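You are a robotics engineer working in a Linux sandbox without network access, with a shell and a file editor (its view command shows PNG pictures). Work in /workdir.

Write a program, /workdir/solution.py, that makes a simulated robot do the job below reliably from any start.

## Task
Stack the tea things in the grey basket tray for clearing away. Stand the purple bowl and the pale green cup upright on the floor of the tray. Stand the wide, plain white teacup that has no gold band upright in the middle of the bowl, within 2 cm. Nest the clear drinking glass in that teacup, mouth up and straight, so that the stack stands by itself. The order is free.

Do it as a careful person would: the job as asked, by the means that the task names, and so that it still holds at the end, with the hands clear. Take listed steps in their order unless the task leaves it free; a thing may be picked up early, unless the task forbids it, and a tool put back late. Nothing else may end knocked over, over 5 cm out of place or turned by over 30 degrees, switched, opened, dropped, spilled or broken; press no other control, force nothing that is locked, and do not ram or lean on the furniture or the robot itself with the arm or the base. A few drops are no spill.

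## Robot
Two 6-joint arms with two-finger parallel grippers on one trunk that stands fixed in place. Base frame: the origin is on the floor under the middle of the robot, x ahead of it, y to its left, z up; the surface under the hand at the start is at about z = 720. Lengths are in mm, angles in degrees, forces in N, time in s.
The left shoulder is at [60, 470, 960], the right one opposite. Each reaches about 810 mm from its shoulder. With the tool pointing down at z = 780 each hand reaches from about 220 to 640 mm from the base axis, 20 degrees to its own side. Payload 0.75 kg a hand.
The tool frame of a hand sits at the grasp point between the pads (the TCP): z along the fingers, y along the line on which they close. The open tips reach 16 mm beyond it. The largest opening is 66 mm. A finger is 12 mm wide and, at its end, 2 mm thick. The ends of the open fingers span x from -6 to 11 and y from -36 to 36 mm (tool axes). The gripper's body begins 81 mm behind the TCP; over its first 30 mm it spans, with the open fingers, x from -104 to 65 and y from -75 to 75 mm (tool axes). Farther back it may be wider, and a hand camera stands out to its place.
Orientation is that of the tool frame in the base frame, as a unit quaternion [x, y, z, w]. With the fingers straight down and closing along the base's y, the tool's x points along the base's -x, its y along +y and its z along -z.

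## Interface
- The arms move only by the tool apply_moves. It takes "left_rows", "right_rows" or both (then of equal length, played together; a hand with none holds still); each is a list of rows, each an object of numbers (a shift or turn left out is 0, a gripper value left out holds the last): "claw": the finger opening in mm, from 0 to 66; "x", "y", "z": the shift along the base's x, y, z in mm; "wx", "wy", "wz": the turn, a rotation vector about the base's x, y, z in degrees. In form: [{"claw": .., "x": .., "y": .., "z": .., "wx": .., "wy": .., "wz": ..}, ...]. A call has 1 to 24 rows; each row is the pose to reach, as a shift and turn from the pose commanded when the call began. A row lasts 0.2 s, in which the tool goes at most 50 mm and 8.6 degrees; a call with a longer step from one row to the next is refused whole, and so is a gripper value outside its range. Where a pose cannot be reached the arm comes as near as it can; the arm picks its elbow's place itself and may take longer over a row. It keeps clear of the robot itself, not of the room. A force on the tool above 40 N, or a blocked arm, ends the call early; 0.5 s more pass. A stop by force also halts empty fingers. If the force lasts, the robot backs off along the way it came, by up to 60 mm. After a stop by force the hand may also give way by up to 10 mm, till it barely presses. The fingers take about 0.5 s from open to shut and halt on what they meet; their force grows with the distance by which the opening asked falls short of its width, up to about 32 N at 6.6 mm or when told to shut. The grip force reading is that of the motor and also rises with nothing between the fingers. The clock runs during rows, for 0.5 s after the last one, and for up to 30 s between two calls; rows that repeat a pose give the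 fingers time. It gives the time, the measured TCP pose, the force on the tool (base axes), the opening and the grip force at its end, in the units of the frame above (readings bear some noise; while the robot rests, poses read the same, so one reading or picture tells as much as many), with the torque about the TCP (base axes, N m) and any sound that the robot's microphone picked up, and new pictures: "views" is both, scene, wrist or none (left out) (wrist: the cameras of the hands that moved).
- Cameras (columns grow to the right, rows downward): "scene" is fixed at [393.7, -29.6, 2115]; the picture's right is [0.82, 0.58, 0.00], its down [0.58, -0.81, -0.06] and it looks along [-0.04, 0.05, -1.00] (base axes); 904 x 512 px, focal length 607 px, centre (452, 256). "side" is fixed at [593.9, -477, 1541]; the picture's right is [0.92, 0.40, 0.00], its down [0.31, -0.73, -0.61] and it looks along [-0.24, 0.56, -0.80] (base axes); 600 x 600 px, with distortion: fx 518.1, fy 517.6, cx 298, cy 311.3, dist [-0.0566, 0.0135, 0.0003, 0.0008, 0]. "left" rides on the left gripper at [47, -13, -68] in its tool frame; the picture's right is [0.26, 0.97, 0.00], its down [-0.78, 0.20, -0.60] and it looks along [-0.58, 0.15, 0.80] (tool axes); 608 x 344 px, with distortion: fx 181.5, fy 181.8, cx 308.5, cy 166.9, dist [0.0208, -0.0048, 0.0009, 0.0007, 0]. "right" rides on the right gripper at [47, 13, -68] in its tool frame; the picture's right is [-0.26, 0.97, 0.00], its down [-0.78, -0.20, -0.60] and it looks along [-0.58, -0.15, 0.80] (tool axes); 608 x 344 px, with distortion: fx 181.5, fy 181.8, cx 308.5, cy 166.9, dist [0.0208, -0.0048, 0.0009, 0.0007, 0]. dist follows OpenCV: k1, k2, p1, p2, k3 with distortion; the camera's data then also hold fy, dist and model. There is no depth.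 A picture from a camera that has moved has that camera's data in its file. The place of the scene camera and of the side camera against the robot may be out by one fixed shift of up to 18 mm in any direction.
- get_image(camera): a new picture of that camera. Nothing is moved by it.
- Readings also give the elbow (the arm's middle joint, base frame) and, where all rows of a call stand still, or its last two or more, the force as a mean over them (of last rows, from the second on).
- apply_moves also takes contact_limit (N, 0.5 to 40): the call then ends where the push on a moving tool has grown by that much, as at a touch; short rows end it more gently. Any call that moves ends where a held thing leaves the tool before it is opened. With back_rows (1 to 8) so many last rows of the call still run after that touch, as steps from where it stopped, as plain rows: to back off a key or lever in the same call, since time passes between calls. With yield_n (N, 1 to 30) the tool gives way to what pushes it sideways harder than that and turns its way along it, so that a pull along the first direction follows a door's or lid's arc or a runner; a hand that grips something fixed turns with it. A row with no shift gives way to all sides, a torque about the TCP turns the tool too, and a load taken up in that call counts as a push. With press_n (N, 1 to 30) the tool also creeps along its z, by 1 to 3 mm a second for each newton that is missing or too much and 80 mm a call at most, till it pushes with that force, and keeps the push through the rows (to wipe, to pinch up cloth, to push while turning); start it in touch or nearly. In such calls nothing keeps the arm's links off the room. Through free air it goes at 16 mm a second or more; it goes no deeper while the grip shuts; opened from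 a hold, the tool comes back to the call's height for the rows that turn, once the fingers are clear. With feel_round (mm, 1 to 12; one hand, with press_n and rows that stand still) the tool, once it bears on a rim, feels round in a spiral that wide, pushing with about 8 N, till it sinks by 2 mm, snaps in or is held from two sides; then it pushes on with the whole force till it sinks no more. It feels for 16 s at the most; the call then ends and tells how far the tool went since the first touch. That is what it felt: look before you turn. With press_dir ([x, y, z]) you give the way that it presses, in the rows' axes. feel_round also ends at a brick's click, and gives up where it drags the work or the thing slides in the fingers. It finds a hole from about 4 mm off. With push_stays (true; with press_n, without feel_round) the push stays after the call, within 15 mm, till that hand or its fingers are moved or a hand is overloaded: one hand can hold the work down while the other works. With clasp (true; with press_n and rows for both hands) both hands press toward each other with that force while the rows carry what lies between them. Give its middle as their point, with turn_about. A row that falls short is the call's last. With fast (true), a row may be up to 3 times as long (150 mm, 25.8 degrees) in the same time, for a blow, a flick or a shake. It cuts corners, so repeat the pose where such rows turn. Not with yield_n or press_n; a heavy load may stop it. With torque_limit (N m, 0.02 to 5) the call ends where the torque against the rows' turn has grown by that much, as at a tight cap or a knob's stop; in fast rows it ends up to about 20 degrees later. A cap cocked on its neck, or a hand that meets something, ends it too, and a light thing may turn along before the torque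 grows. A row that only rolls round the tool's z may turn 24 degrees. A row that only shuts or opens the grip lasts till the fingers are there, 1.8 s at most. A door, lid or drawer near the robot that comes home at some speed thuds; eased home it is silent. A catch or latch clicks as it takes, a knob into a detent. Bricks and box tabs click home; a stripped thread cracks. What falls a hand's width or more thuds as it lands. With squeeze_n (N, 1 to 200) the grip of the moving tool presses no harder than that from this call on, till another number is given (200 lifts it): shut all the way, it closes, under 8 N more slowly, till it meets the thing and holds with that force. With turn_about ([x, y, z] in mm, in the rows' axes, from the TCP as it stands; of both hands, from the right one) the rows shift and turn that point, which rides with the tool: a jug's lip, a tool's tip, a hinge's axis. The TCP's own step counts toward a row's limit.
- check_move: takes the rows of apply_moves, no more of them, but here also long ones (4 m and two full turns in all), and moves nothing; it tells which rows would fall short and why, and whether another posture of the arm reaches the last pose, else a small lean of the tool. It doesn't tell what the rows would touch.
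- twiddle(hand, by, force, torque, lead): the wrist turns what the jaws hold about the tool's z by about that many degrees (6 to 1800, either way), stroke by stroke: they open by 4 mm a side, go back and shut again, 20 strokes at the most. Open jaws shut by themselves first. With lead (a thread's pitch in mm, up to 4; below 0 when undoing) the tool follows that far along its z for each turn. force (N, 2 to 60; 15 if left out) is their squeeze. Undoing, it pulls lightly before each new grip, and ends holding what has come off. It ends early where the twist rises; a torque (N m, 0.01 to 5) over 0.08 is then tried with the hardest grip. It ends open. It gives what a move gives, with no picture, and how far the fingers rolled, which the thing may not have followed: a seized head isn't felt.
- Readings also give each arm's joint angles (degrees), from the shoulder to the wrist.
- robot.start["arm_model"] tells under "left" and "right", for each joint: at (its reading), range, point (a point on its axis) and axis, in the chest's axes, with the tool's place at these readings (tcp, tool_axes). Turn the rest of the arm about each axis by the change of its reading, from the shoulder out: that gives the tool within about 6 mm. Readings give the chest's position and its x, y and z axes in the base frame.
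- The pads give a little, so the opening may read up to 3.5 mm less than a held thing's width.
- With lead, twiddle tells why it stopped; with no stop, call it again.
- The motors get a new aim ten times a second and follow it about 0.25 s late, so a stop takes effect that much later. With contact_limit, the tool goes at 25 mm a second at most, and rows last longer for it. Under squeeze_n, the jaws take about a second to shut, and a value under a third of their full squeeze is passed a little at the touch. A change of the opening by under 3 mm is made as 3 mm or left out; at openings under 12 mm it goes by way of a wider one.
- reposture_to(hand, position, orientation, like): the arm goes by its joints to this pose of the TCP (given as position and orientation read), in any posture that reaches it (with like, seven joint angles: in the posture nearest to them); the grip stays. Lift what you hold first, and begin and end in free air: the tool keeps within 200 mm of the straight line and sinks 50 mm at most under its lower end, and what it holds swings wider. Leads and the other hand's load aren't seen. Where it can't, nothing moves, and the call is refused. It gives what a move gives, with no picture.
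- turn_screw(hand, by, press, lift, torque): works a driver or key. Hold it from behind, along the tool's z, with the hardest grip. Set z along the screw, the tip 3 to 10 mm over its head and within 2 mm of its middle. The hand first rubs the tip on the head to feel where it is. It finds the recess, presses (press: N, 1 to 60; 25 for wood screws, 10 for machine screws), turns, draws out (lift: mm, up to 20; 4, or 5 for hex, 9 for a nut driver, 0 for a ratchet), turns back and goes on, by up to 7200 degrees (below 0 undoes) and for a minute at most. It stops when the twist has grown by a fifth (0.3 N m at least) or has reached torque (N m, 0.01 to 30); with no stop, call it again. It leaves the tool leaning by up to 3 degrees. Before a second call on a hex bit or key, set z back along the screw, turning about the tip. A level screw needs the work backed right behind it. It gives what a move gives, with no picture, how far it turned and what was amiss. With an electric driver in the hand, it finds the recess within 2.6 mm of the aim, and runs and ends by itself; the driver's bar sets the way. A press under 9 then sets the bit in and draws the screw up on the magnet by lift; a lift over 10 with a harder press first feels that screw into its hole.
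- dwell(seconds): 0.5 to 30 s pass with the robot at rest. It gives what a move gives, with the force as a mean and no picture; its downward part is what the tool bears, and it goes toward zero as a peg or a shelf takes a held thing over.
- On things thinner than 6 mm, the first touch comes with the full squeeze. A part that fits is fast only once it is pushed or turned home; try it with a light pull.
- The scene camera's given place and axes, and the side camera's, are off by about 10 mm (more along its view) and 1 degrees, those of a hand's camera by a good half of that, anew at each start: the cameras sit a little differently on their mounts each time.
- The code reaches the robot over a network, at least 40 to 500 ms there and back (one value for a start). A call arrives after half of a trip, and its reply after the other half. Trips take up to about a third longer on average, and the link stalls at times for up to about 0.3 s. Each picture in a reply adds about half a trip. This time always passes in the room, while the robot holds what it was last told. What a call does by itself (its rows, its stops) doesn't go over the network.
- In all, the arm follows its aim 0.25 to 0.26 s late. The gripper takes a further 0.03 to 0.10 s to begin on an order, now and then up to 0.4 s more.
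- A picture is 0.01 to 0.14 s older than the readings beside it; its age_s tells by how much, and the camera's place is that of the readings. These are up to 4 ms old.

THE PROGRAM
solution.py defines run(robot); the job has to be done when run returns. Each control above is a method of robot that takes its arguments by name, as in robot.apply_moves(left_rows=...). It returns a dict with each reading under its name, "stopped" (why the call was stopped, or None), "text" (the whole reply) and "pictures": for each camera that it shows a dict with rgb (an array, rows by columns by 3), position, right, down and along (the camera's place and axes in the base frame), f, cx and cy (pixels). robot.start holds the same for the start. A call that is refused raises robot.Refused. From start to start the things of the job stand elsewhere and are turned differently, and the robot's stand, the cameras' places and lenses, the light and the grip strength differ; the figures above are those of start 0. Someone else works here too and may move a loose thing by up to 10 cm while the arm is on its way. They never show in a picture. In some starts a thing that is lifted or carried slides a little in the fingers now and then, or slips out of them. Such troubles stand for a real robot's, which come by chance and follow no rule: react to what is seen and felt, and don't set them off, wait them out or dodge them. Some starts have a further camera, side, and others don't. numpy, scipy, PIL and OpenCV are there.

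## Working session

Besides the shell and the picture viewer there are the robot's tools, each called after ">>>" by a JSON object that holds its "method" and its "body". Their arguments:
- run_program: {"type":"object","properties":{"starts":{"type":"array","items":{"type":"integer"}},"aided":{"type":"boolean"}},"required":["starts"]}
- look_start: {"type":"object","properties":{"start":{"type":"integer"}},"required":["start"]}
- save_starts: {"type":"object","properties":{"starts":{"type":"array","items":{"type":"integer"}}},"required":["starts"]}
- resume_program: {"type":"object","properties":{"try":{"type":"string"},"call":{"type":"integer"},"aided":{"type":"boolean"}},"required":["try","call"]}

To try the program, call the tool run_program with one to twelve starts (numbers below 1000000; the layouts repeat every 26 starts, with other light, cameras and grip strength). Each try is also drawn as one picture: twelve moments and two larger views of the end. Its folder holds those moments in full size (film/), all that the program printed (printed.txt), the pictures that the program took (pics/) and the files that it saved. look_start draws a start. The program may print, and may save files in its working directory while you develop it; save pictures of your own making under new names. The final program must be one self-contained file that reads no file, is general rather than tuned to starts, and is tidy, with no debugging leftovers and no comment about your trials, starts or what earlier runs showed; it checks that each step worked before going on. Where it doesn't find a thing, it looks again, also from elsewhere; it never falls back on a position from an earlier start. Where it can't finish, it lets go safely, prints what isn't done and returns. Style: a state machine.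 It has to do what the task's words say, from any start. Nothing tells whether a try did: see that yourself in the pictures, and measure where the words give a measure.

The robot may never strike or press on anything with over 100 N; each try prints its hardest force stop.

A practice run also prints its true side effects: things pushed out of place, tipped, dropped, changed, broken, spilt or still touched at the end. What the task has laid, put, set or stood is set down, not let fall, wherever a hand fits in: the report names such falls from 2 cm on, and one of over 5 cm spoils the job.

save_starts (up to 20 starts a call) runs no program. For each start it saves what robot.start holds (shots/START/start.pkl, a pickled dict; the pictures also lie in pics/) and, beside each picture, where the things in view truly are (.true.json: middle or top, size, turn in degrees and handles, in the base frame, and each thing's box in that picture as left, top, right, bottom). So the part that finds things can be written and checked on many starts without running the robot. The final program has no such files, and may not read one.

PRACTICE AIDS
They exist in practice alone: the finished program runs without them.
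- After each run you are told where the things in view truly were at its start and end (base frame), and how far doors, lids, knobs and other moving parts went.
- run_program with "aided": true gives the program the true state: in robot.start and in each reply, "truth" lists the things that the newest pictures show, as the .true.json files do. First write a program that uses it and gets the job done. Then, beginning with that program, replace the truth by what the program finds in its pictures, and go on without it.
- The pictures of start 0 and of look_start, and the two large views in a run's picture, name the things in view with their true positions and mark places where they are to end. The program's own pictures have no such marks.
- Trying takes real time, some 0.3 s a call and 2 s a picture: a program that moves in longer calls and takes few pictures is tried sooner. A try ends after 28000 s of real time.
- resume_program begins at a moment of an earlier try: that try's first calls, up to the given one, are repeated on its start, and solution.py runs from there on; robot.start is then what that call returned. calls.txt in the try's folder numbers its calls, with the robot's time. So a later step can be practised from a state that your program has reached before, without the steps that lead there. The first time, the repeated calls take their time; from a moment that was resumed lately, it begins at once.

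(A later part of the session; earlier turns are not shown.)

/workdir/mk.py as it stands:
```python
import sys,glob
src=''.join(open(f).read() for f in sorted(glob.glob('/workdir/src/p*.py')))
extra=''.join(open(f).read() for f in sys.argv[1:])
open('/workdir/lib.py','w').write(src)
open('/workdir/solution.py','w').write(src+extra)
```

>>> {"method": "run_program", "body": {"starts": [104,105,106,107,108,109,110,111,112,113,114,115]}}

```text
start 104: the program ran to its end; ended at 275 s after 151 calls; force stops 0; side effects: none; picture: runs/034_start104/film.png
truly, at the start (base frame, mm): purple plastic bowl middle [323.0, 320.0, 760.0], turned -24.0 degrees; grey basket tray top [441.0, -38.0, 723.0], turned -91.0 degrees; gold-banded cup middle [435.0, -304.0, 755.0], turned -90.0 degrees; teacup middle [520.0, 178.0, 751.0], turned -90.0 degrees; purple tub top [323.0, 320.0, 724.0], turned -24.0 degrees; drinking glass middle [320.0, -290.0, 774.0], turned -90.0 degrees; teacup top [520.0, 190.0, 727.0], turned -90.0 degrees; grey basket tray middle [441.0, -38.0, 754.0], turned -91.0 degrees; small paper scrap middle [654.0, -73.0, 721.0], its own corners [[649.0, -62.0, 721.0], [649.0, -84.0, 721.0], [659.0, -84.0, 721.0], [659.0, -62.0, 720.0]], 100% lying open; paper napkin middle [627.0, 353.0, 725.0], its own corners [[582.0, 407.0, 724.0], [599.0, 290.0, 725.0], [672.0, 300.0, 725.0], [656.0, 417.0, 725.0]], 100% lying open; paper napkin middle [630.0, 357.0, 724.0], its own corners [[587.0, 411.0, 724.0], [599.0, 294.0, 724.0], [673.0, 302.0, 724.0], [661.0, 419.0, 724.0]], 100% lying open; paper napkin middle [636.0, 349.0, 724.0], its own corners [[600.0, 408.0, 724.0], [599.0, 290.0, 724.0], [673.0, 290.0, 724.0], [673.0, 408.0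, 724.0]], 100% lying open
truly, at the end (base frame, mm): purple plastic bowl middle [386.0, -17.0, 763.0], turned -158.0 degrees; grey basket tray top [441.0, -38.0, 723.0], turned -91.0 degrees; gold-banded cup middle [526.0, -90.0, 758.0], turned 29.0 degrees; teacup middle [386.0, -26.0, 758.0], turned -132.0 degrees; purple tub top [386.0, -17.0, 727.0], turned -158.0 degrees; drinking glass middle [394.0, -16.0, 793.0], turned 34.0 degrees; teacup top [394.0, -17.0, 734.0], turned -132.0 degrees; pink tea box lid middle [520.0, -455.0, 765.0], turned 25.0 degrees; left zip lip middle [231.0, -645.0, 723.0], turned -86.0 degrees; pink tea box middle [520.0, -455.0, 743.0], turned 25.0 degrees; clear zip bag middle [298.0, -700.0, 727.0]; middle zip lip middle [235.0, -705.0, 723.0], turned -86.0 degrees; pink sugar box lid middle [565.0, -550.0, 765.0], turned 28.0 degrees; bag clip catch middle [505.0, -622.0, 725.0], turned to -0.0 degrees (shut 0.0, open 35.0); pink sugar box middle [565.0, -550.0, 743.0], turned 28.0 degrees; bag clip arm middle [482.0, -664.0, 725.0], turned to 0.0 degrees (shut 0.0, open 70.0)
truly, parts that move: bag clip catch turns from 0 (shut) to 35 (open) degrees: -0 at the start, -0 to -0 on the way, -0 at the end; bag clip arm turns from 0 (shut) to 70 (open) degrees: 0 at the start, 0 to 0 on the way, 0 at the end

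start 105: the program ran to its end; ended at 341 s after 187 calls; force stops 0; side effects: none; picture: runs/034_start105/film.png
truly, at the start (base frame, mm): purple plastic bowl middle [329.0, 299.0, 760.0], turned 62.0 degrees; grey basket tray top [440.0, 0.0, 723.0], turned -90.0 degrees; gold-banded cup middle [435.0, -254.0, 755.0], turned -90.0 degrees; teacup middle [520.0, 228.0, 751.0], turned -90.0 degrees; purple tub top [329.0, 299.0, 724.0], turned 62.0 degrees; drinking glass middle [320.0, -240.0, 774.0], turned -90.0 degrees; teacup top [520.0, 240.0, 727.0], turned -90.0 degrees; grey basket tray middle [440.0, 0.0, 754.0], turned -90.0 degrees; paper napkin middle [627.0, 403.0, 725.0], its own corners [[582.0, 457.0, 724.0], [599.0, 340.0, 725.0], [672.0, 350.0, 725.0], [656.0, 467.0, 725.0]], 100% lying open; paper napkin middle [630.0, 407.0, 724.0], its own corners [[587.0, 461.0, 724.0], [599.0, 344.0, 724.0], [673.0, 352.0, 724.0], [661.0, 469.0, 724.0]], 100% lying open; paper napkin middle [636.0, 399.0, 724.0], its own corners [[600.0, 458.0, 724.0], [599.0, 340.0, 724.0], [673.0, 340.0, 724.0], [674.0, 458.0, 724.0]], 100% lying open; pink tea box lid middle [520.0, -405.0, 765.0], turned 25.0 degrees; small paper scrap middle [654.0, -23.0, 721.0], its own corners [[649.0, -12.0, 721.0], [649.0, -34.0, 721.0], [659.0, -34.0, 721.0], [659.0, -12.0, 720.0]], 100% lying open
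truly, at the end (base frame, mm): purple plastic bowl middle [377.0, -2.0, 763.0], turned 94.0 degrees; grey basket tray top [440.0, 0.0, 723.0], turned -90.0 degrees; gold-banded cup middle [525.0, -51.0, 758.0], turned 32.0 degrees; teacup middle [379.0, -10.0, 758.0], turned -116.0 degrees; purple tub top [377.0, -2.0, 727.0], turned 94.0 degrees; drinking glass middle [385.0, 1.0, 793.0], turned -34.0 degrees; teacup top [385.0, 1.0, 734.0], turned -116.0 degrees; left zip lip middle [231.0, -595.0, 723.0], turned -86.0 degrees; pink tea box lid middle [520.0, -405.0, 765.0], turned 25.0 degrees; clear zip bag middle [298.0, -650.0, 727.0]; middle zip lip middle [235.0, -655.0, 723.0], turned -86.0 degrees; pink tea box middle [520.0, -405.0, 743.0], turned 25.0 degrees; pink sugar box lid middle [565.0, -500.0, 765.0], turned 28.0 degrees; bag clip arm middle [482.0, -614.0, 725.0], turned to 0.0 degrees (shut 0.0, open 70.0); right zip lip middle [239.0, -714.0, 723.0], turned -86.0 degrees; yellow bag clip middle [483.0, -619.0, 725.0], turned 62.0 degrees
truly, parts that move: bag clip catch turns from 0 (shut) to 35 (open) degrees: -0 at the start, -0 to -0 on the way, -0 at the end; bag clip arm turns from 0 (shut) to 70 (open) degrees: 0 at the start, 0 to 0 on the way, 0 at the end
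approach: the purple bowl is not where it was
carry: the right arm was stopped: stopped in row 11 (right hand): the held thing left the tool; the commanded pose is now the measured one

start 106: the program ran to its end; ended at 350 s after 150 calls; force stops 0; side effects: none; picture: runs/034_start106/film.png
truly, at the start (base frame, mm): purple plastic bowl middle [325.0, 306.0, 760.0], turned -28.0 degrees; grey basket tray top [440.0, 0.0, 723.0], turned -90.0 degrees; gold-banded cup middle [435.0, -254.0, 755.0], turned -90.0 degrees; teacup middle [520.0, 228.0, 751.0], turned -90.0 degrees; purple tub top [325.0, 306.0, 724.0], turned -28.0 degrees; drinking glass middle [320.0, -240.0, 774.0], turned -90.0 degrees; teacup top [520.0, 240.0, 727.0], turned -90.0 degrees; grey basket tray middle [440.0, 0.0, 754.0], turned -90.0 degrees; paper napkin middle [627.0, 403.0, 725.0], its own corners [[582.0, 457.0, 724.0], [599.0, 340.0, 725.0], [672.0, 350.0, 725.0], [656.0, 467.0, 725.0]], 100% lying open
truly, at the end (base frame, mm): purple plastic bowl middle [374.0, -1.0, 763.0], turned -160.0 degrees; grey basket tray top [440.0, 0.0, 723.0], turned -90.0 degrees; gold-banded cup middle [525.0, -52.0, 758.0], turned 32.0 degrees; teacup middle [375.0, -10.0, 758.0], turned -117.0 degrees; purple tub top [374.0, -1.0, 727.0], turned -160.0 degrees; drinking glass middle [380.0, 1.0, 793.0], turned -2.0 degrees; teacup top [380.0, 1.0, 734.0], turned -117.0 degrees; left zip lip middle [231.0, -595.0, 723.0], turned -86.0 degrees; pink tea box lid middle [520.0, -405.0, 765.0], turned 25.0 degrees; clear zip bag middle [298.0, -650.0, 727.0]; middle zip lip middle [235.0, -655.0, 723.0], turned -86.0 degrees; pink tea box middle [520.0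, -405.0, 743.0], turned 25.0 degrees; pink sugar box lid middle [565.0, -500.0, 765.0], turned 28.0 degrees; bag clip arm middle [482.0, -614.0, 725.0], turned to 0.0 degrees (shut 0.0, open 70.0); right zip lip middle [239.0, -714.0, 723.0], turned -86.0 degrees; yellow bag clip middle [483.0, -619.0, 725.0], turned 62.0 degrees
truly, parts that move: bag clip arm turns from 0 (shut) to 70 (open) degrees: 0 at the start, 0 to 0 on the way, 0 at the end; bag clip catch turns from 0 (shut) to 35 (open) degrees: -0 at the start, -0 to -0 on the way, -0 at the end

start 107: the program ran to its end; ended at 322 s after 166 calls; force stops 0; side effects: none; picture: runs/034_start107/film.png
truly, at the start (base frame, mm): purple plastic bowl middle [340.0, 277.0, 760.0], turned -121.0 degrees; grey basket tray top [376.0, -15.0, 723.0], turned -94.0 degrees; gold-banded cup middle [435.0, -254.0, 755.0], turned -90.0 degrees; teacup middle [520.0, 228.0, 751.0], turned -90.0 degrees; purple tub top [340.0, 277.0, 724.0], turned -121.0 degrees; drinking glass middle [320.0, -240.0, 774.0], turned -90.0 degrees; teacup top [520.0, 240.0, 727.0], turned -90.0 degrees; grey basket tray middle [376.0, -15.0, 754.0], turned -94.0 degrees
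truly, at the end (base frame, mm): purple plastic bowl middle [304.0, -7.0, 763.0], turned -120.0 degrees; grey basket tray top [376.0, -15.0, 723.0], turned -94.0 degrees; gold-banded cup middle [450.0, -70.0, 758.0], turned 30.0 degrees; teacup middle [301.0, -17.0, 758.0], turned -125.0 degrees; purple tub top [304.0, -7.0, 727.0], turned -120.0 degrees; drinking glass middle [309.0, -7.0, 793.0], turned -46.0 degrees; teacup top [308.0, -8.0, 734.0], turned -125.0 degrees; left zip lip middle [231.0, -595.0, 723.0], turned -86.0 degrees; clear zip bag middle [298.0, -650.0, 727.0]; pink tea box lid middle [520.0, -405.0, 765.0], turned 25.0 degrees; middle zip lip middle [235.0, -655.0, 723.0], turned -86.0 degrees; pink tea box middle [520.0, -405.0, 743.0], turned 25.0 degrees; pink sugar box lid middle [565.0, -500.0, 765.0], turned 28.0 degrees; right zip lip middle [239.0, -714.0, 723.0], turned -86.0 degrees; bag clip catch middle [505.0, -572.0, 725.0], turned to -0.0 degrees (shut 0.0, open 35.0); bag clip arm middle [482.0, -614.0, 725.0], turned to 0.0 degrees (shut 0.0, open 70.0)
truly, parts that move: bag clip catch turns from 0 (shut) to 35 (open) degrees: -0 at the start, -0 to -0 on the way, -0 at the end; bag clip arm turns from 0 (shut) to 70 (open) degrees: 0 at the start, 0 to 0 on the way, 0 at the end
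approach: the pale green cup is not where it was

start 108: the program ran to its end; ended at 276 s after 150 calls; force stops 0; side effects: none; picture: runs/034_start108/film.png
truly, at the start (base frame, mm): purple plastic bowl middle [314.0, 345.0, 760.0], turned -143.0 degrees; grey basket tray top [413.0, -83.0, 723.0], turned 82.0 degrees; gold-banded cup middle [435.0, -304.0, 755.0], turned -90.0 degrees; teacup middle [520.0, 178.0, 751.0], turned -90.0 degrees; purple tub top [314.0, 345.0, 724.0], turned -143.0 degrees; drinking glass middle [320.0, -290.0, 774.0], turned -90.0 degrees; teacup top [520.0, 190.0, 727.0], turned -90.0 degrees; grey basket tray middle [413.0, -83.0, 754.0], turned 82.0 degrees; small paper scrap middle [654.0, -73.0, 721.0], its own corners [[649.0, -62.0, 721.0], [649.0, -84.0, 721.0], [659.0, -84.0, 721.0], [659.0, -62.0, 720.0]], 100% lying open
truly, at the end (base frame, mm): purple plastic bowl middle [350.0, -53.0, 763.0], turned -51.0 degrees; grey basket tray top [413.0, -83.0, 723.0], turned 82.0 degrees; gold-banded cup middle [489.0, -154.0, 758.0], turned -42.0 degrees; teacup middle [348.0, -61.0, 758.0], turned -147.0 degrees; purple tub top [350.0, -53.0, 727.0], turned -51.0 degrees; drinking glass middle [359.0, -55.0, 793.0], turned -22.0 degrees; teacup top [358.0, -54.0, 734.0], turned -147.0 degrees; pink tea box lid middle [520.0, -455.0, 765.0], turned 25.0 degrees; left zip lip middle [231.0, -645.0, 723.0], turned -86.0 degrees; pink tea box middle [520.0, -455.0, 743.0], turned 25.0 degrees; clear zip bag middle [298.0, -700.0, 727.0]; middle zip lip middle [235.0, -705.0, 723.0], turned -86.0 degrees; pink sugar box lid middle [565.0, -550.0, 765.0], turned 28.0 degrees; bag clip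 catch middle [505.0, -622.0, 725.0], turned to -0.0 degrees (shut 0.0, open 35.0); pink sugar box middle [565.0, -550.0, 743.0], turned 28.0 degrees; bag clip arm middle [482.0, -664.0, 725.0], turned to 0.0 degrees (shut 0.0, open 70.0)
truly, parts that move: bag clip catch turns from 0 (shut) to 35 (open) degrees: -0 at the start, -0 to -0 on the way, -0 at the end; bag clip arm turns from 0 (shut) to 70 (open) degrees: 0 at the start, 0 to 0 on the way, 0 at the end; kettle lid turns from 0 (shut) to 82 (open) degrees: -0 at the start, -0 to -0 on the way, -0 at the end

start 109: the program ran to its end; ended at 367 s after 193 calls; force stops 0; side effects: none; picture: runs/034_start109/film.png
truly, at the start (base frame, mm): purple plastic bowl middle [324.0, 354.0, 760.0], turned 135.0 degrees; grey basket tray top [448.0, -22.0, 723.0], turned -79.0 degrees; gold-banded cup middle [435.0, -254.0, 755.0], turned -90.0 degrees; teacup middle [520.0, 228.0, 751.0], turned -90.0 degrees; purple tub top [324.0, 354.0, 724.0], turned 135.0 degrees; drinking glass middle [320.0, -240.0, 774.0], turned -90.0 degrees; teacup top [520.0, 240.0, 727.0], turned -90.0 degrees; grey basket tray middle [448.0, -22.0, 754.0], turned -79.0 degrees; small paper scrap middle [654.0, -23.0, 721.0], its own corners [[649.0, -12.0, 721.0], [649.0, -34.0, 721.0], [659.0, -34.0, 721.0], [659.0, -12.0, 720.0]], 100% lying open; paper napkin middle [627.0, 403.0, 725.0], its own corners [[582.0, 457.0, 724.0], [599.0, 340.0, 725.0], [672.0, 350.0, 725.0], [656.0, 467.0, 725.0]], 100% lying open; paper napkin middle [630.0, 407.0, 724.0], its own corners [[587.0, 461.0, 724.0], [599.0, 344.0, 724.0], [673.0, 352.0, 724.0], [661.0, 469.0, 724.0]], 100% lying open; paper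 napkin middle [636.0, 399.0, 724.0], its own corners [[600.0, 458.0, 724.0], [599.0, 340.0, 724.0], [673.0, 340.0, 724.0], [674.0, 458.0, 724.0]], 100% lying open; pink tea box lid middle [520.0, -405.0, 765.0], turned 25.0 degrees; pink tea box middle [520.0, -405.0, 743.0], turned 25.0 degrees
truly, at the end (base frame, mm): purple plastic bowl middle [417.0, -6.0, 763.0], turned 12.0 degrees; grey basket tray top [448.0, -22.0, 723.0], turned -79.0 degrees; gold-banded cup middle [533.0, -64.0, 758.0], turned 15.0 degrees; teacup middle [414.0, -8.0, 758.0], turned -163.0 degrees; purple tub top [417.0, -6.0, 727.0], turned 12.0 degrees; drinking glass middle [318.0, -239.0, 774.0], turned -92.0 degrees; teacup top [425.0, -5.0, 734.0], turned -163.0 degrees; left zip lip middle [231.0, -595.0, 723.0], turned -86.0 degrees; pink tea box lid middle [520.0, -405.0, 765.0], turned 25.0 degrees; clear zip bag middle [298.0, -650.0, 727.0]; middle zip lip middle [235.0, -655.0, 723.0], turned -86.0 degrees; pink tea box middle [520.0, -405.0, 743.0], turned 25.0 degrees; pink sugar box lid middle [565.0, -500.0, 765.0], turned 28.0 degrees; bag clip arm middle [482.0, -614.0, 725.0], turned to 0.0 degrees (shut 0.0, open 70.0); right zip lip middle [239.0, -714.0, 723.0], turned -86.0 degrees; yellow bag clip middle [483.0, -619.0, 725.0], turned 62.0 degrees
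truly, parts that move: bag clip catch turns from 0 (shut) to 35 (open) degrees: -0 at the start, -0 to -0 on the way, -0 at the end; bag clip arm turns from 0 (shut) to 70 (open) degrees: 0 at the start, 0 to 0 on the way, 0 at the end
approach: the white teacup is not where it was
carry: the white teacup is not where it was
approach: the white teacup is not where it was
plan: no grip on the white teacup will do
plan: no grip on the white teacup will do
plan: no grip on the white teacup will do
plan: no grip on the white teacup will do
plan: no grip on the white teacup will do
plan: no grip on the white teacup will do
plan: no grip on the white teacup will do
Not done: the white teacup does not stand in the purple bowl.
Not done: the drinking glass does not stand in the white teacup.

start 110: the program ran to its end; ended at 307 s after 153 calls; force stops 0; side effects: none; picture: runs/034_start110/film.png
truly, at the start (base frame, mm): purple plastic bowl middle [340.0, 282.0, 760.0], turned 152.0 degrees; grey basket tray top [467.0, -19.0, 723.0], turned -91.0 degrees; gold-banded cup middle [435.0, -254.0, 755.0], turned -90.0 degrees; teacup middle [520.0, 228.0, 751.0], turned -90.0 degrees; purple tub top [340.0, 282.0, 724.0], turned 152.0 degrees; drinking glass middle [320.0, -240.0, 774.0], turned -90.0 degrees; teacup top [520.0, 240.0, 727.0], turned -90.0 degrees; grey basket tray middle [467.0, -19.0, 754.0], turned -91.0 degrees; pink tea box lid middle [520.0, -405.0, 765.0], turned 25.0 degrees; small paper scrap middle [654.0, -23.0, 721.0], its own corners [[649.0, -12.0, 721.0], [649.0, -34.0, 721.0], [659.0, -34.0, 721.0], [659.0, -12.0, 720.0]], 100% lying open; pink tea box middle [520.0, -405.0, 743.0], turned 25.0 degrees
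truly, at the end (base frame, mm): purple plastic bowl middle [402.0, -5.0, 763.0], turned 33.0 degrees; grey basket tray top [467.0, -19.0, 723.0], turned -91.0 degrees; gold-banded cup middle [543.0, -81.0, 758.0], turned 18.0 degrees; teacup middle [405.0, -15.0, 758.0], turned -117.0 degrees; purple tub top [402.0, -5.0, 727.0], turned 33.0 degrees; drinking glass middle [410.0, -4.0, 793.0], turned 17.0 degrees; teacup top [410.0, -4.0, 734.0], turned -117.0 degrees; left zip lip middle [231.0, -595.0, 723.0], turned -86.0 degrees; clear zip bag middle [298.0, -650.0, 727.0]; pink tea box lid middle [520.0, -405.0, 765.0], turned 25.0 degrees; middle zip lip middle [235.0, -655.0, 723.0], turned -86.0 degrees; pink tea box middle [520.0, -405.0, 743.0], turned 25.0 degrees; pink sugar box lid middle [565.0, -500.0, 765.0], turned 28.0 degrees; bag clip catch middle [505.0, -572.0, 725.0], turned to -0.0 degrees (shut 0.0, open 35.0); right zip lip middle [239.0, -714.0, 723.0], turned -86.0 degrees; bag clip arm middle [482.0, -613.0, 725.0], turned to 0.0 degrees (shut 0.0, open 70.0)
truly, parts that move: bag clip catch turns from 0 (shut) to 35 (open) degrees: -0 at the start, -0 to -0 on the way, -0 at the end; bag clip arm turns from 0 (shut) to 70 (open) degrees: 0 at the start, 0 to 0 on the way, 0 at the end

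start 111: the program ran to its end; ended at 278 s after 152 calls; force stops 0; side effects: none; picture: runs/034_start111/film.png
truly, at the start (base frame, mm): purple plastic bowl middle [319.0, 280.0, 760.0], turned -168.0 degrees; grey basket tray top [453.0, -52.0, 723.0], turned 93.0 degrees; gold-banded cup middle [435.0, -304.0, 755.0], turned -90.0 degrees; teacup middle [520.0, 178.0, 751.0], turned -90.0 degrees; purple tub top [319.0, 280.0, 724.0], turned -168.0 degrees; drinking glass middle [320.0, -290.0, 774.0], turned -90.0 degrees; teacup top [520.0, 190.0, 727.0], turned -90.0 degrees; grey basket tray middle [453.0, -52.0, 754.0], turned 93.0 degrees
truly, at the end (base frame, mm): purple plastic bowl middle [389.0, -31.0, 763.0], turned 71.0 degrees; grey basket tray top [453.0, -52.0, 723.0], turned 93.0 degrees; gold-banded cup middle [529.0, -96.0, 758.0], turned 38.0 degrees; teacup middle [382.0, -41.0, 758.0], turned -149.0 degrees; purple tub top [389.0, -31.0, 727.0], turned 71.0 degrees; drinking glass middle [393.0, -35.0, 793.0], turned 19.0 degrees; teacup top [392.0, -35.0, 734.0], turned -149.0 degrees; pink tea box lid middle [520.0, -455.0, 765.0], turned 25.0 degrees; left zip lip middle [231.0, -645.0, 723.0], turned -86.0 degrees; pink tea box middle [520.0, -455.0, 743.0], turned 25.0 degrees; clear zip bag middle [298.0, -700.0, 727.0]; middle zip lip middle [235.0, -705.0, 723.0], turned -86.0 degrees; pink sugar box lid middle [565.0, -550.0, 765.0], turned 28.0 degrees; bag clip arm middle [482.0, -664.0, 725.0], turned to 0.0 degrees (shut 0.0, open 70.0); pink sugar box middle [565.0, -550.0, 743.0], turned 28.0 degrees; right zip lip middle [239.0, -764.0, 723.0], turned -86.0 degrees
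truly, parts that move: bag clip arm turns from 0 (shut) to 70 (open) degrees: 0 at the start, 0 to 0 on the way, 0 at the end; bag clip catch turns from 0 (shut) to 35 (open) degrees: -0 at the start, -0 to -0 on the way, -0 at the end

start 112: the program ran to its end; ended at 297 s after 163 calls; force stops 0; side effects: none; picture: runs/034_start112/film.png
truly, at the start (base frame, mm): purple plastic bowl middle [364.0, 344.0, 760.0], turned 4.0 degrees; grey basket tray top [400.0, 2.0, 723.0], turned 88.0 degrees; gold-banded cup middle [435.0, -254.0, 755.0], turned -90.0 degrees; teacup middle [520.0, 228.0, 751.0], turned -90.0 degrees; purple tub top [364.0, 344.0, 724.0], turned 4.0 degrees; drinking glass middle [320.0, -240.0, 774.0], turned -90.0 degrees; teacup top [520.0, 240.0, 727.0], turned -90.0 degrees; grey basket tray middle [400.0, 2.0, 754.0], turned 88.0 degrees; small paper scrap middle [654.0, -23.0, 721.0], its own corners [[649.0, -12.0, 721.0], [649.0, -34.0, 721.0], [659.0, -34.0, 721.0], [659.0, -12.0, 720.0]], 100% lying open; paper napkin middle [627.0, 404.0, 725.0], its own corners [[582.0, 457.0, 724.0], [599.0, 340.0, 725.0], [672.0, 350.0, 725.0], [656.0, 467.0, 725.0]], 100% lying open; paper napkin middle [630.0, 407.0, 724.0], its own corners [[587.0, 462.0, 724.0], [599.0, 344.0, 724.0], [673.0, 352.0, 724.0], [660.0, 469.0, 724.0]], 100% lying open; paper napkin middle [636.0, 399.0, 724.0], its own corners [[599.0, 458.0, 724.0], [599.0, 340.0, 724.0], [673.0, 340.0, 724.0], [673.0, 458.0, 724.0]], 100% lying open
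truly, at the end (base frame, mm): purple plastic bowl middle [339.0, 3.0, 763.0], turned 4.0 degrees; grey basket tray top [400.0, 2.0, 723.0], turned 88.0 degrees; gold-banded cup middle [488.0, -51.0, 758.0], turned 34.0 degrees; teacup middle [338.0, -6.0, 758.0], turned -120.0 degrees; purple tub top [339.0, 3.0, 727.0], turned 4.0 degrees; drinking glass middle [345.0, 6.0, 793.0], turned -77.0 degrees; teacup top [344.0, 5.0, 734.0], turned -120.0 degrees; left zip lip middle [231.0, -595.0, 723.0], turned -86.0 degrees; clear zip bag middle [298.0, -650.0, 727.0]; pink tea box lid middle [520.0, -405.0, 765.0], turned 25.0 degrees; middle zip lip middle [235.0, -655.0, 723.0], turned -86.0 degrees; pink tea box middle [520.0, -405.0, 743.0], turned 25.0 degrees; pink sugar box lid middle [565.0, -500.0, 765.0], turned 28.0 degrees; bag clip catch middle [505.0, -572.0, 725.0], turned to -0.0 degrees (shut 0.0, open 35.0); right zip lip middle [239.0, -714.0, 723.0], turned -86.0 degrees; bag clip arm middle [482.0, -613.0, 725.0], turned to 0.0 degrees (shut 0.0, open 70.0)
truly, parts that move: bag clip catch turns from 0 (shut) to 35 (open) degrees: -0 at the start, -0 to -0 on the way, -0 at the end; bag clip arm turns from 0 (shut) to 70 (open) degrees: 0 at the start, 0 to 0 on the way, 0 at the end
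approach: the drinking glass is not where it was

start 113: the program ran to its end; ended at 719 s after 315 calls; force stops 1, the hardest at 40 N; side effects: none; picture: runs/034_start113/film.png
truly, at the start (base frame, mm): purple plastic bowl middle [321.0, 372.0, 760.0], turned 56.0 degrees; grey basket tray top [460.0, -11.0, 723.0], turned -90.0 degrees; gold-banded cup middle [435.0, -254.0, 755.0], turned -90.0 degrees; teacup middle [520.0, 228.0, 751.0], turned -90.0 degrees; purple tub top [321.0, 372.0, 724.0], turned 56.0 degrees; drinking glass middle [320.0, -240.0, 774.0], turned -90.0 degrees; teacup top [520.0, 240.0, 727.0], turned -90.0 degrees; grey basket tray middle [460.0, -11.0, 754.0], turned -90.0 degrees; paper napkin middle [627.0, 403.0, 725.0], its own corners [[582.0, 457.0, 724.0], [599.0, 340.0, 725.0], [672.0, 350.0, 725.0], [656.0, 467.0, 725.0]], 100% lying open; paper napkin middle [630.0, 407.0, 724.0], its own corners [[587.0, 461.0, 724.0], [599.0, 344.0, 724.0], [673.0, 352.0, 724.0], [661.0, 469.0, 724.0]], 100% lying open; paper napkin middle [636.0, 399.0, 724.0], its own corners [[600.0, 458.0, 724.0], [599.0, 340.0, 724.0], [673.0, 340.0, 724.0], [674.0, 458.0, 724.0]], 100% lying open; pink tea box lid middle [520.0, -405.0, 765.0], turned 25.0 degrees
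truly, at the end (base frame, mm): purple plastic bowl middle [332.0, 390.0, 760.0], turned 42.0 degrees; grey basket tray top [460.0, -11.0, 723.0], turned -90.0 degrees; gold-banded cup middle [495.0, -70.0, 758.0], turned 49.0 degrees; teacup middle [520.0, 228.0, 751.0], turned -90.0 degrees; purple tub top [332.0, 390.0, 724.0], turned 42.0 degrees; drinking glass middle [320.0, -240.0, 774.0], turned -90.0 degrees; teacup top [520.0, 240.0, 727.0], turned -90.0 degrees; left zip lip middle [231.0, -595.0, 723.0], turned -86.0 degrees; pink tea box lid middle [520.0, -405.0, 765.0], turned 25.0 degrees; clear zip bag middle [298.0, -650.0, 727.0]; middle zip lip middle [235.0, -655.0, 723.0], turned -86.0 degrees; pink tea box middle [520.0, -405.0, 743.0], turned 25.0 degrees; pink sugar box lid middle [565.0, -500.0, 765.0], turned 28.0 degrees; right zip lip middle [239.0, -714.0, 723.0], turned -86.0 degrees; pink sugar box middle [565.0, -500.0, 743.0], turned 28.0 degrees
truly, parts that move: bag clip arm turns from 0 (shut) to 70 (open) degrees: 0 at the start, 0 to 0 on the way, 0 at the end; bag clip catch turns from 0 (shut) to 35 (open) degrees: -0 at the start, -0 to -0 on the way, -0 at the end; kettle lid turns from 0 (shut) to 82 (open) degrees: -0 at the start, -0 to -0 on the way, -0 at the end
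carry: the grey tray is not where it was
carry: the grey tray is not where it was
carry: the grey tray is not where it was
set_down: the purple bowl rests on something
set_down: the purple bowl rests on something
carry: the grey tray is not where it was
carry: the grey tray is not where it was
approach: the purple bowl is not where it was
approach: the purple bowl is not where it was
approach: the purple bowl is not where it was
approach: the purple bowl is not where it was
seek: the purple bowl is nowhere to be seen
Not done: the purple bowl does not stand in the grey tray.
Not done: the white teacup does not stand in the purple bowl.
Not done: the drinking glass does not stand in the white teacup.

start 114: the program ran to its end; ended at 286 s after 150 calls; force stops 0; side effects: none; picture: runs/034_start114/film.png
truly, at the start (base frame, mm): purple plastic bowl middle [338.0, 367.0, 760.0], turned 134.0 degrees; grey basket tray top [417.0, -38.0, 723.0], turned -92.0 degrees; gold-banded cup middle [435.0, -254.0, 755.0], turned -90.0 degrees; teacup middle [520.0, 228.0, 751.0], turned -90.0 degrees; purple tub top [338.0, 367.0, 724.0], turned 134.0 degrees; drinking glass middle [320.0, -240.0, 774.0], turned -90.0 degrees; teacup top [520.0, 240.0, 727.0], turned -90.0 degrees; grey basket tray middle [417.0, -38.0, 754.0], turned -92.0 degrees; small paper scrap middle [654.0, -23.0, 721.0], its own corners [[649.0, -12.0, 721.0], [649.0, -34.0, 721.0], [659.0, -34.0, 721.0], [659.0, -12.0, 720.0]], 100% lying open; pink tea box lid middle [520.0, -405.0, 765.0], turned 25.0 degrees
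truly, at the end (base frame, mm): purple plastic bowl middle [360.0, -15.0, 763.0], turned 135.0 degrees; grey basket tray top [417.0, -38.0, 723.0], turned -92.0 degrees; gold-banded cup middle [492.0, -84.0, 758.0], turned 66.0 degrees; teacup middle [360.0, -22.0, 758.0], turned -117.0 degrees; purple tub top [360.0, -15.0, 727.0], turned 135.0 degrees; drinking glass middle [365.0, -11.0, 793.0], turned -15.0 degrees; teacup top [365.0, -12.0, 734.0], turned -117.0 degrees; left zip lip middle [231.0, -595.0, 723.0], turned -86.0 degrees; clear zip bag middle [298.0, -650.0, 727.0]; pink tea box lid middle [520.0, -405.0, 765.0], turned 25.0 degrees; middle zip lip middle [235.0, -655.0, 723.0], turned -86.0 degrees; pink tea box middle [520.0, -405.0, 743.0], turned 25.0 degrees; pink sugar box lid middle [565.0, -500.0, 765.0], turned 28.0 degrees; bag clip catch middle [505.0, -572.0, 725.0], turned to -0.0 degrees (shut 0.0, open 35.0); right zip lip middle [239.0, -714.0, 723.0], turned -86.0 degrees; bag clip arm middle [482.0, -613.0, 725.0], turned to 0.0 degrees (shut 0.0, open 70.0)
truly, parts that move: bag clip catch turns from 0 (shut) to 35 (open) degrees: -0 at the start, -0 to -0 on the way, -0 at the end; bag clip arm turns from 0 (shut) to 70 (open) degrees: 0 at the start, 0 to 0 on the way, 0 at the end

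start 115: the program ran to its end; ended at 559 s after 267 calls; force stops 0; side effects: none; picture: runs/034_start115/film.png
truly, at the start (base frame, mm): purple plastic bowl middle [312.0, 281.0, 760.0], turned 32.0 degrees; grey basket tray top [410.0, -17.0, 723.0], turned 86.0 degrees; gold-banded cup middle [435.0, -254.0, 755.0], turned -90.0 degrees; teacup middle [520.0, 228.0, 751.0], turned -90.0 degrees; purple tub top [312.0, 281.0, 724.0], turned 32.0 degrees; drinking glass middle [320.0, -240.0, 774.0], turned -90.0 degrees; teacup top [520.0, 240.0, 727.0], turned -90.0 degrees; grey basket tray middle [410.0, -17.0, 754.0], turned 86.0 degrees; paper napkin middle [627.0, 404.0, 725.0], its own corners [[582.0, 457.0, 724.0], [599.0, 340.0, 725.0], [672.0, 350.0, 725.0], [656.0, 467.0, 725.0]], 100% lying open; pink tea box lid middle [520.0, -405.0, 765.0], turned 25.0 degrees; paper napkin middle [630.0, 407.0, 724.0], its own corners [[587.0, 462.0, 724.0], [599.0, 344.0, 724.0], [673.0, 352.0, 724.0], [660.0, 469.0, 724.0]], 100% lying open; small paper scrap middle [654.0, -23.0, 721.0], its own corners [[649.0, -12.0, 721.0], [649.0, -34.0, 721.0], [659.0, -34.0, 721.0], [659.0, -12.0, 720.0]], 100% lying open; paper napkin middle [636.0, 399.0, 724.0], its own corners [[599.0, 458.0, 724.0], [599.0, 340.0, 724.0], [673.0, 340.0, 724.0], [673.0, 458.0, 724.0]], 100% lying open; pink tea box middle [520.0, -405.0, 743.0], turned 25.0 degrees
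truly, at the end (base frame, mm): purple plastic bowl middle [357.0, 9.0, 763.0], turned -84.0 degrees; grey basket tray top [410.0, -17.0, 723.0], turned 86.0 degrees; gold-banded cup middle [490.0, -75.0, 758.0], turned 30.0 degrees; teacup middle [343.0, 3.0, 758.0], turned -108.0 degrees; purple tub top [357.0, 9.0, 727.0], turned -84.0 degrees; drinking glass middle [347.0, 16.0, 793.0], turned 72.0 degrees; teacup top [347.0, 15.0, 734.0], turned -108.0 degrees; left zip lip middle [231.0, -595.0, 723.0], turned -86.0 degrees; pink tea box lid middle [520.0, -405.0, 765.0], turned 25.0 degrees; clear zip bag middle [298.0, -650.0, 727.0]; middle zip lip middle [235.0, -655.0, 723.0], turned -86.0 degrees; pink tea box middle [520.0, -405.0, 743.0], turned 25.0 degrees; pink sugar box lid middle [565.0, -500.0, 765.0], turned 28.0 degrees; bag clip arm middle [482.0, -613.0, 725.0], turned to 0.0 degrees (shut 0.0, open 70.0); right zip lip middle [239.0, -714.0, 723.0], turned -86.0 degrees; pink sugar box middle [565.0, -500.0, 743.0], turned 28.0 degrees
truly, parts that move: bag clip catch turns from 0 (shut) to 35 (open) degrees: -0 at the start, -0 to -0 on the way, -0 at the end; bag clip arm turns from 0 (shut) to 70 (open) degrees: 0 at the start, 0 to 0 on the way, 0 at the end
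approach: the white teacup is not where it was
approach: the drinking glass is not where it was
carry: the white teacup is not where it was
carry: the purple bowl is not where it was
regroup: there is no way to set the white teacup down
regroup: there is no way to set the white teacup down
regroup: there is no way to set the white teacup down
regroup: there is no way to set the white teacup down
```

View /workdir/runs/034_start113/film.png

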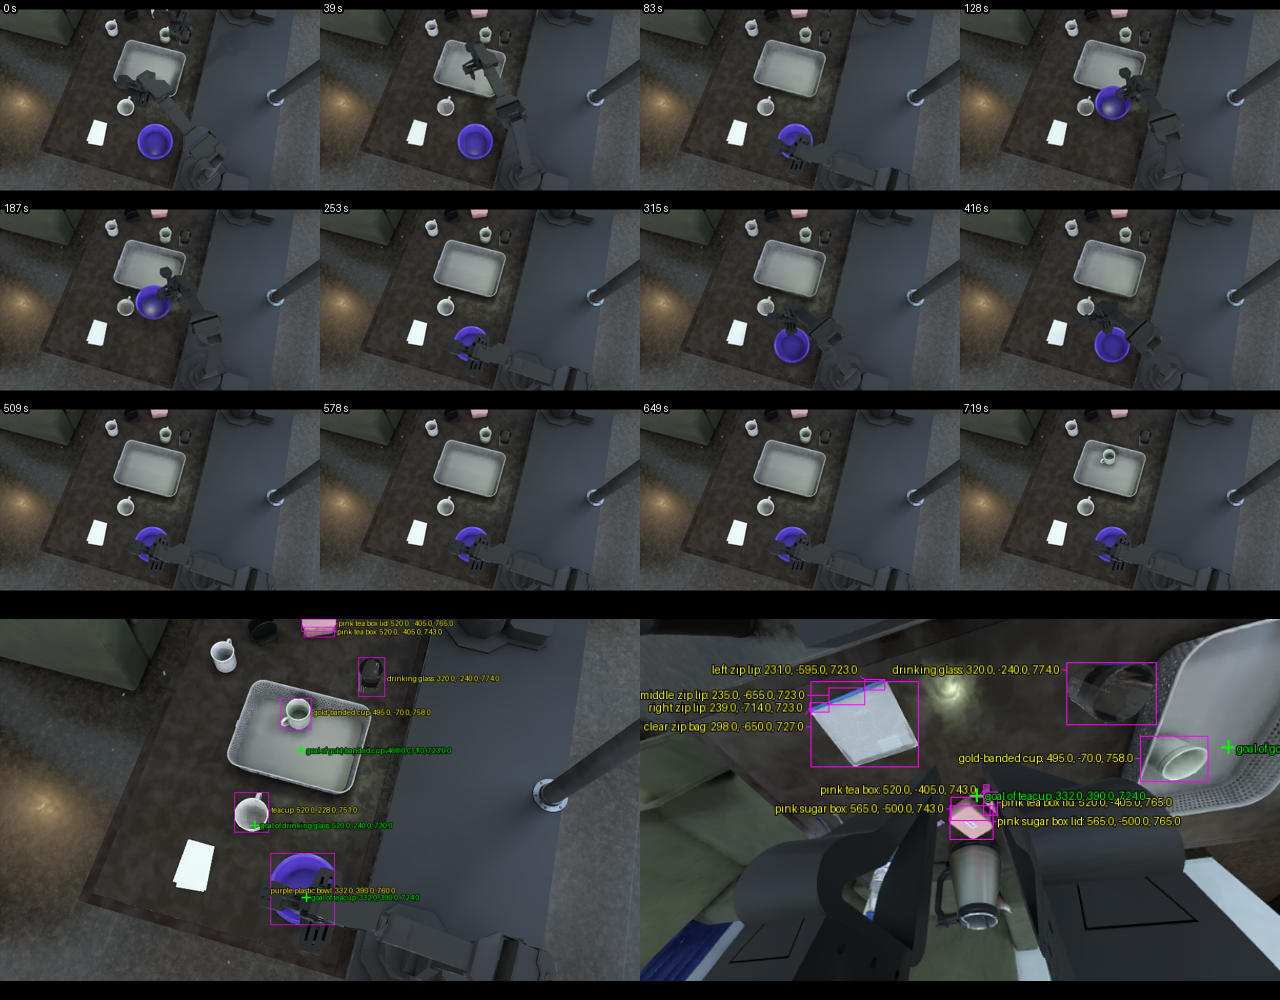

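```bash
cd /workdir && python3 mk.py devtools.py
```

```text
(no output)
```

>>> {"method": "run_program", "body": {"starts": [109,113,115], "aided": true}}

```text
start 109: the program ran to its end; ended at 374 s after 193 calls; force stops 0; side effects: none; picture: runs/035_start109/film.png
truly, at the start (base frame, mm): purple plastic bowl middle [324.0, 354.0, 760.0], turned 135.0 degrees; grey basket tray top [448.0, -22.0, 723.0], turned -79.0 degrees; gold-banded cup middle [435.0, -254.0, 755.0], turned -90.0 degrees; teacup middle [520.0, 228.0, 751.0], turned -90.0 degrees; purple tub top [324.0, 354.0, 724.0], turned 135.0 degrees; drinking glass middle [320.0, -240.0, 774.0], turned -90.0 degrees; teacup top [520.0, 240.0, 727.0], turned -90.0 degrees; grey basket tray middle [448.0, -22.0, 754.0], turned -79.0 degrees; small paper scrap middle [654.0, -23.0, 721.0], its own corners [[649.0, -12.0, 721.0], [649.0, -34.0, 721.0], [659.0, -34.0, 721.0], [659.0, -12.0, 720.0]], 100% lying open; paper napkin middle [627.0, 403.0, 725.0], its own corners [[582.0, 457.0, 724.0], [599.0, 340.0, 725.0], [672.0, 350.0, 725.0], [656.0, 467.0, 725.0]], 100% lying open; paper napkin middle [630.0, 407.0, 724.0], its own corners [[587.0, 461.0, 724.0], [599.0, 344.0, 724.0], [673.0, 352.0, 724.0], [661.0, 469.0, 724.0]], 100% lying open; paper napkin middle [636.0, 399.0, 724.0], its own corners [[600.0, 458.0, 724.0], [599.0, 340.0, 724.0], [673.0, 340.0, 724.0], [674.0, 458.0, 724.0]], 100% lying open; pink tea box lid middle [520.0, -405.0, 765.0], turned 25.0 degrees; pink tea box middle [520.0, -405.0, 743.0], turned 25.0 degrees
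truly, at the end (base frame, mm): purple plastic bowl middle [418.0, -5.0, 763.0], turned 12.0 degrees; grey basket tray top [448.0, -22.0, 723.0], turned -79.0 degrees; gold-banded cup middle [535.0, -63.0, 758.0], turned 17.0 degrees; teacup middle [415.0, -8.0, 758.0], turned -162.0 degrees; purple tub top [418.0, -5.0, 727.0], turned 12.0 degrees; drinking glass middle [318.0, -239.0, 774.0], turned -45.0 degrees; teacup top [427.0, -4.0, 734.0], turned -162.0 degrees; left zip lip middle [231.0, -595.0, 723.0], turned -86.0 degrees; pink tea box lid middle [520.0, -405.0, 765.0], turned 25.0 degrees; clear zip bag middle [298.0, -650.0, 727.0]; middle zip lip middle [235.0, -655.0, 723.0], turned -86.0 degrees; pink tea box middle [520.0, -405.0, 743.0], turned 25.0 degrees; pink sugar box lid middle [565.0, -500.0, 765.0], turned 28.0 degrees; bag clip arm middle [482.0, -614.0, 725.0], turned to 0.0 degrees (shut 0.0, open 70.0); right zip lip middle [239.0, -714.0, 723.0], turned -86.0 degrees; yellow bag clip middle [483.0, -619.0, 725.0], turned 62.0 degrees
truly, parts that move: bag clip catch turns from 0 (shut) to 35 (open) degrees: -0 at the start, -0 to -0 on the way, -0 at the end; bag clip arm turns from 0 (shut) to 70 (open) degrees: 0 at the start, 0 to 0 on the way, 0 at the end
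approach: the white teacup is not where it was
carry: the white teacup is not where it was
approach: the white teacup is not where it was
plan: no grip on the white teacup will do
plan: no grip on the white teacup will do
plan: no grip on the white teacup will do
plan: no grip on the white teacup will do
plan: no grip on the white teacup will do
plan: no grip on the white teacup will do
plan: no grip on the white teacup will do
Not done: the white teacup does not stand in the purple bowl.
Not done: the drinking glass does not stand in the white teacup.

start 113: the program ran to its end; ended at 561 s after 248 calls; force stops 0; side effects: none; picture: runs/035_start113/film.png
truly, at the start (base frame, mm): purple plastic bowl middle [321.0, 372.0, 760.0], turned 56.0 degrees; grey basket tray top [460.0, -11.0, 723.0], turned -90.0 degrees; gold-banded cup middle [435.0, -254.0, 755.0], turned -90.0 degrees; teacup middle [520.0, 228.0, 751.0], turned -90.0 degrees; purple tub top [321.0, 372.0, 724.0], turned 56.0 degrees; drinking glass middle [320.0, -240.0, 774.0], turned -90.0 degrees; teacup top [520.0, 240.0, 727.0], turned -90.0 degrees; grey basket tray middle [460.0, -11.0, 754.0], turned -90.0 degrees; paper napkin middle [627.0, 403.0, 725.0], its own corners [[582.0, 457.0, 724.0], [599.0, 340.0, 725.0], [672.0, 350.0, 725.0], [656.0, 467.0, 725.0]], 100% lying open; paper napkin middle [630.0, 407.0, 724.0], its own corners [[587.0, 461.0, 724.0], [599.0, 344.0, 724.0], [673.0, 352.0, 724.0], [661.0, 469.0, 724.0]], 100% lying open; paper napkin middle [636.0, 399.0, 724.0], its own corners [[600.0, 458.0, 724.0], [599.0, 340.0, 724.0], [673.0, 340.0, 724.0], [674.0, 458.0, 724.0]], 100% lying open; pink tea box lid middle [520.0, -405.0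, 765.0], turned 25.0 degrees
truly, at the end (base frame, mm): purple plastic bowl middle [404.0, 326.0, 760.0], turned 43.0 degrees; grey basket tray top [460.0, -11.0, 723.0], turned -90.0 degrees; gold-banded cup middle [530.0, -73.0, 758.0], turned 7.0 degrees; teacup middle [521.0, 227.0, 751.0], turned -90.0 degrees; purple tub top [404.0, 326.0, 724.0], turned 43.0 degrees; drinking glass middle [320.0, -240.0, 774.0], turned -90.0 degrees; teacup top [521.0, 239.0, 727.0], turned -90.0 degrees; left zip lip middle [231.0, -595.0, 723.0], turned -86.0 degrees; pink tea box lid middle [520.0, -405.0, 765.0], turned 25.0 degrees; clear zip bag middle [298.0, -650.0, 727.0]; middle zip lip middle [235.0, -655.0, 723.0], turned -86.0 degrees; pink tea box middle [520.0, -405.0, 743.0], turned 25.0 degrees; pink sugar box lid middle [565.0, -500.0, 765.0], turned 28.0 degrees; right zip lip middle [239.0, -714.0, 723.0], turned -86.0 degrees; pink sugar box middle [565.0, -500.0, 743.0], turned 28.0 degrees
truly, parts that move: bag clip arm turns from 0 (shut) to 70 (open) degrees: 0 at the start, 0 to 0 on the way, 0 at the end; bag clip catch turns from 0 (shut) to 35 (open) degrees: -0 at the start, -0 to -0 on the way, -0 at the end; kettle lid turns from 0 (shut) to 82 (open) degrees: -0 at the start, -0 to -0 on the way, -0 at the end
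approach: the purple bowl is not where it was
approach: the purple bowl is not where it was
approach: the purple bowl is not where it was
approach: the purple bowl is not where it was
approach: the purple bowl is not where it was
take: the purple bowl is not where it was
carry: the grey tray is not where it was
carry: the grey tray is not where it was
carry: the grey tray is not where it was
approach: the purple bowl is not where it was
approach: the purple bowl is not where it was
approach: the purple bowl is not where it was
Not done: the purple bowl does not stand in the grey tray.
Not done: the white teacup does not stand in the purple bowl.
Not done: the drinking glass does not stand in the white teacup.

start 115: the program ran to its end; ended at 942 s after 456 calls; force stops 0; side effects: purple tub tipped; picture: runs/035_start115/film.png
truly, at the start (base frame, mm): purple plastic bowl middle [312.0, 281.0, 760.0], turned 32.0 degrees; grey basket tray top [410.0, -17.0, 723.0], turned 86.0 degrees; gold-banded cup middle [435.0, -254.0, 755.0], turned -90.0 degrees; teacup middle [520.0, 228.0, 751.0], turned -90.0 degrees; purple tub top [312.0, 281.0, 724.0], turned 32.0 degrees; drinking glass middle [320.0, -240.0, 774.0], turned -90.0 degrees; teacup top [520.0, 240.0, 727.0], turned -90.0 degrees; grey basket tray middle [410.0, -17.0, 754.0], turned 86.0 degrees; paper napkin middle [627.0, 404.0, 725.0], its own corners [[582.0, 457.0, 724.0], [599.0, 340.0, 725.0], [672.0, 350.0, 725.0], [656.0, 467.0, 725.0]], 100% lying open; pink tea box lid middle [520.0, -405.0, 765.0], turned 25.0 degrees; paper napkin middle [630.0, 407.0, 724.0], its own corners [[587.0, 462.0, 724.0], [599.0, 344.0, 724.0], [673.0, 352.0, 724.0], [660.0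, 469.0, 724.0]], 100% lying open; small paper scrap middle [654.0, -23.0, 721.0], its own corners [[649.0, -12.0, 721.0], [649.0, -34.0, 721.0], [659.0, -34.0, 721.0], [659.0, -12.0, 720.0]], 100% lying open; paper napkin middle [636.0, 399.0, 724.0], its own corners [[599.0, 458.0, 724.0], [599.0, 340.0, 724.0], [673.0, 340.0, 724.0], [673.0, 458.0, 724.0]], 100% lying open; pink tea box middle [520.0, -405.0, 743.0], turned 25.0 degrees
truly, at the end (base frame, mm): purple plastic bowl middle [416.0, -72.0, 795.0], turned -117.0 degrees; gold-banded cup middle [496.0, -99.0, 758.0], turned 105.0 degrees; teacup middle [518.0, 226.0, 751.0], turned -106.0 degrees; purple tub top [385.0, -55.0, 784.0], turned -117.0 degrees; drinking glass middle [320.0, -240.0, 774.0], turned -90.0 degrees; teacup top [522.0, 238.0, 727.0], turned -106.0 degrees; left zip lip middle [231.0, -595.0, 723.0], turned -86.0 degrees; pink tea box lid middle [520.0, -405.0, 765.0], turned 25.0 degrees; clear zip bag middle [298.0, -650.0, 727.0]; middle zip lip middle [235.0, -655.0, 723.0], turned -86.0 degrees; pink tea box middle [520.0, -405.0, 743.0], turned 25.0 degrees; pink sugar box lid middle [565.0, -500.0, 765.0], turned 28.0 degrees; bag clip arm middle [482.0, -613.0, 725.0], turned to 0.0 degrees (shut 0.0, open 70.0); right zip lip middle [239.0, -714.0, 723.0], turned -86.0 degrees; yellow bag clip middle [483.0, -619.0, 725.0], turned 62.0 degrees; pink sugar box middle [565.0, -500.0, 743.0], turned 28.0 degrees
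truly, parts that move: bag clip catch turns from 0 (shut) to 35 (open) degrees: -0 at the start, -0 to -0 on the way, -0 at the end; bag clip arm turns from 0 (shut) to 70 (open) degrees: 0 at the start, 0 to 0 on the way, 0 at the end; kettle lid turns from 0 (shut) to 82 (open) degrees: -0 at the start, -0 to -0 on the way, -0 at the end
approach: the purple bowl is not where it was
set_down: the pale green cup rests on something
set_down: the pale green cup rests on something
set_down: the pale green cup rests on something
set_down: the pale green cup rests on something
set_down: the pale green cup rests on something
set_down: the pale green cup rests on something
check: the pale green cup is not where it was
check: the pale green cup is not where it was
approach: the white teacup is not where it was
carry: the purple bowl is not where it was
seek: the purple bowl is nowhere to be seen
seek: the purple bowl is nowhere to be seen
Not done: the purple bowl does not stand in the grey tray.
Not done: the white teacup does not stand in the purple bowl.
Not done: the drinking glass does not stand in the white teacup.
```

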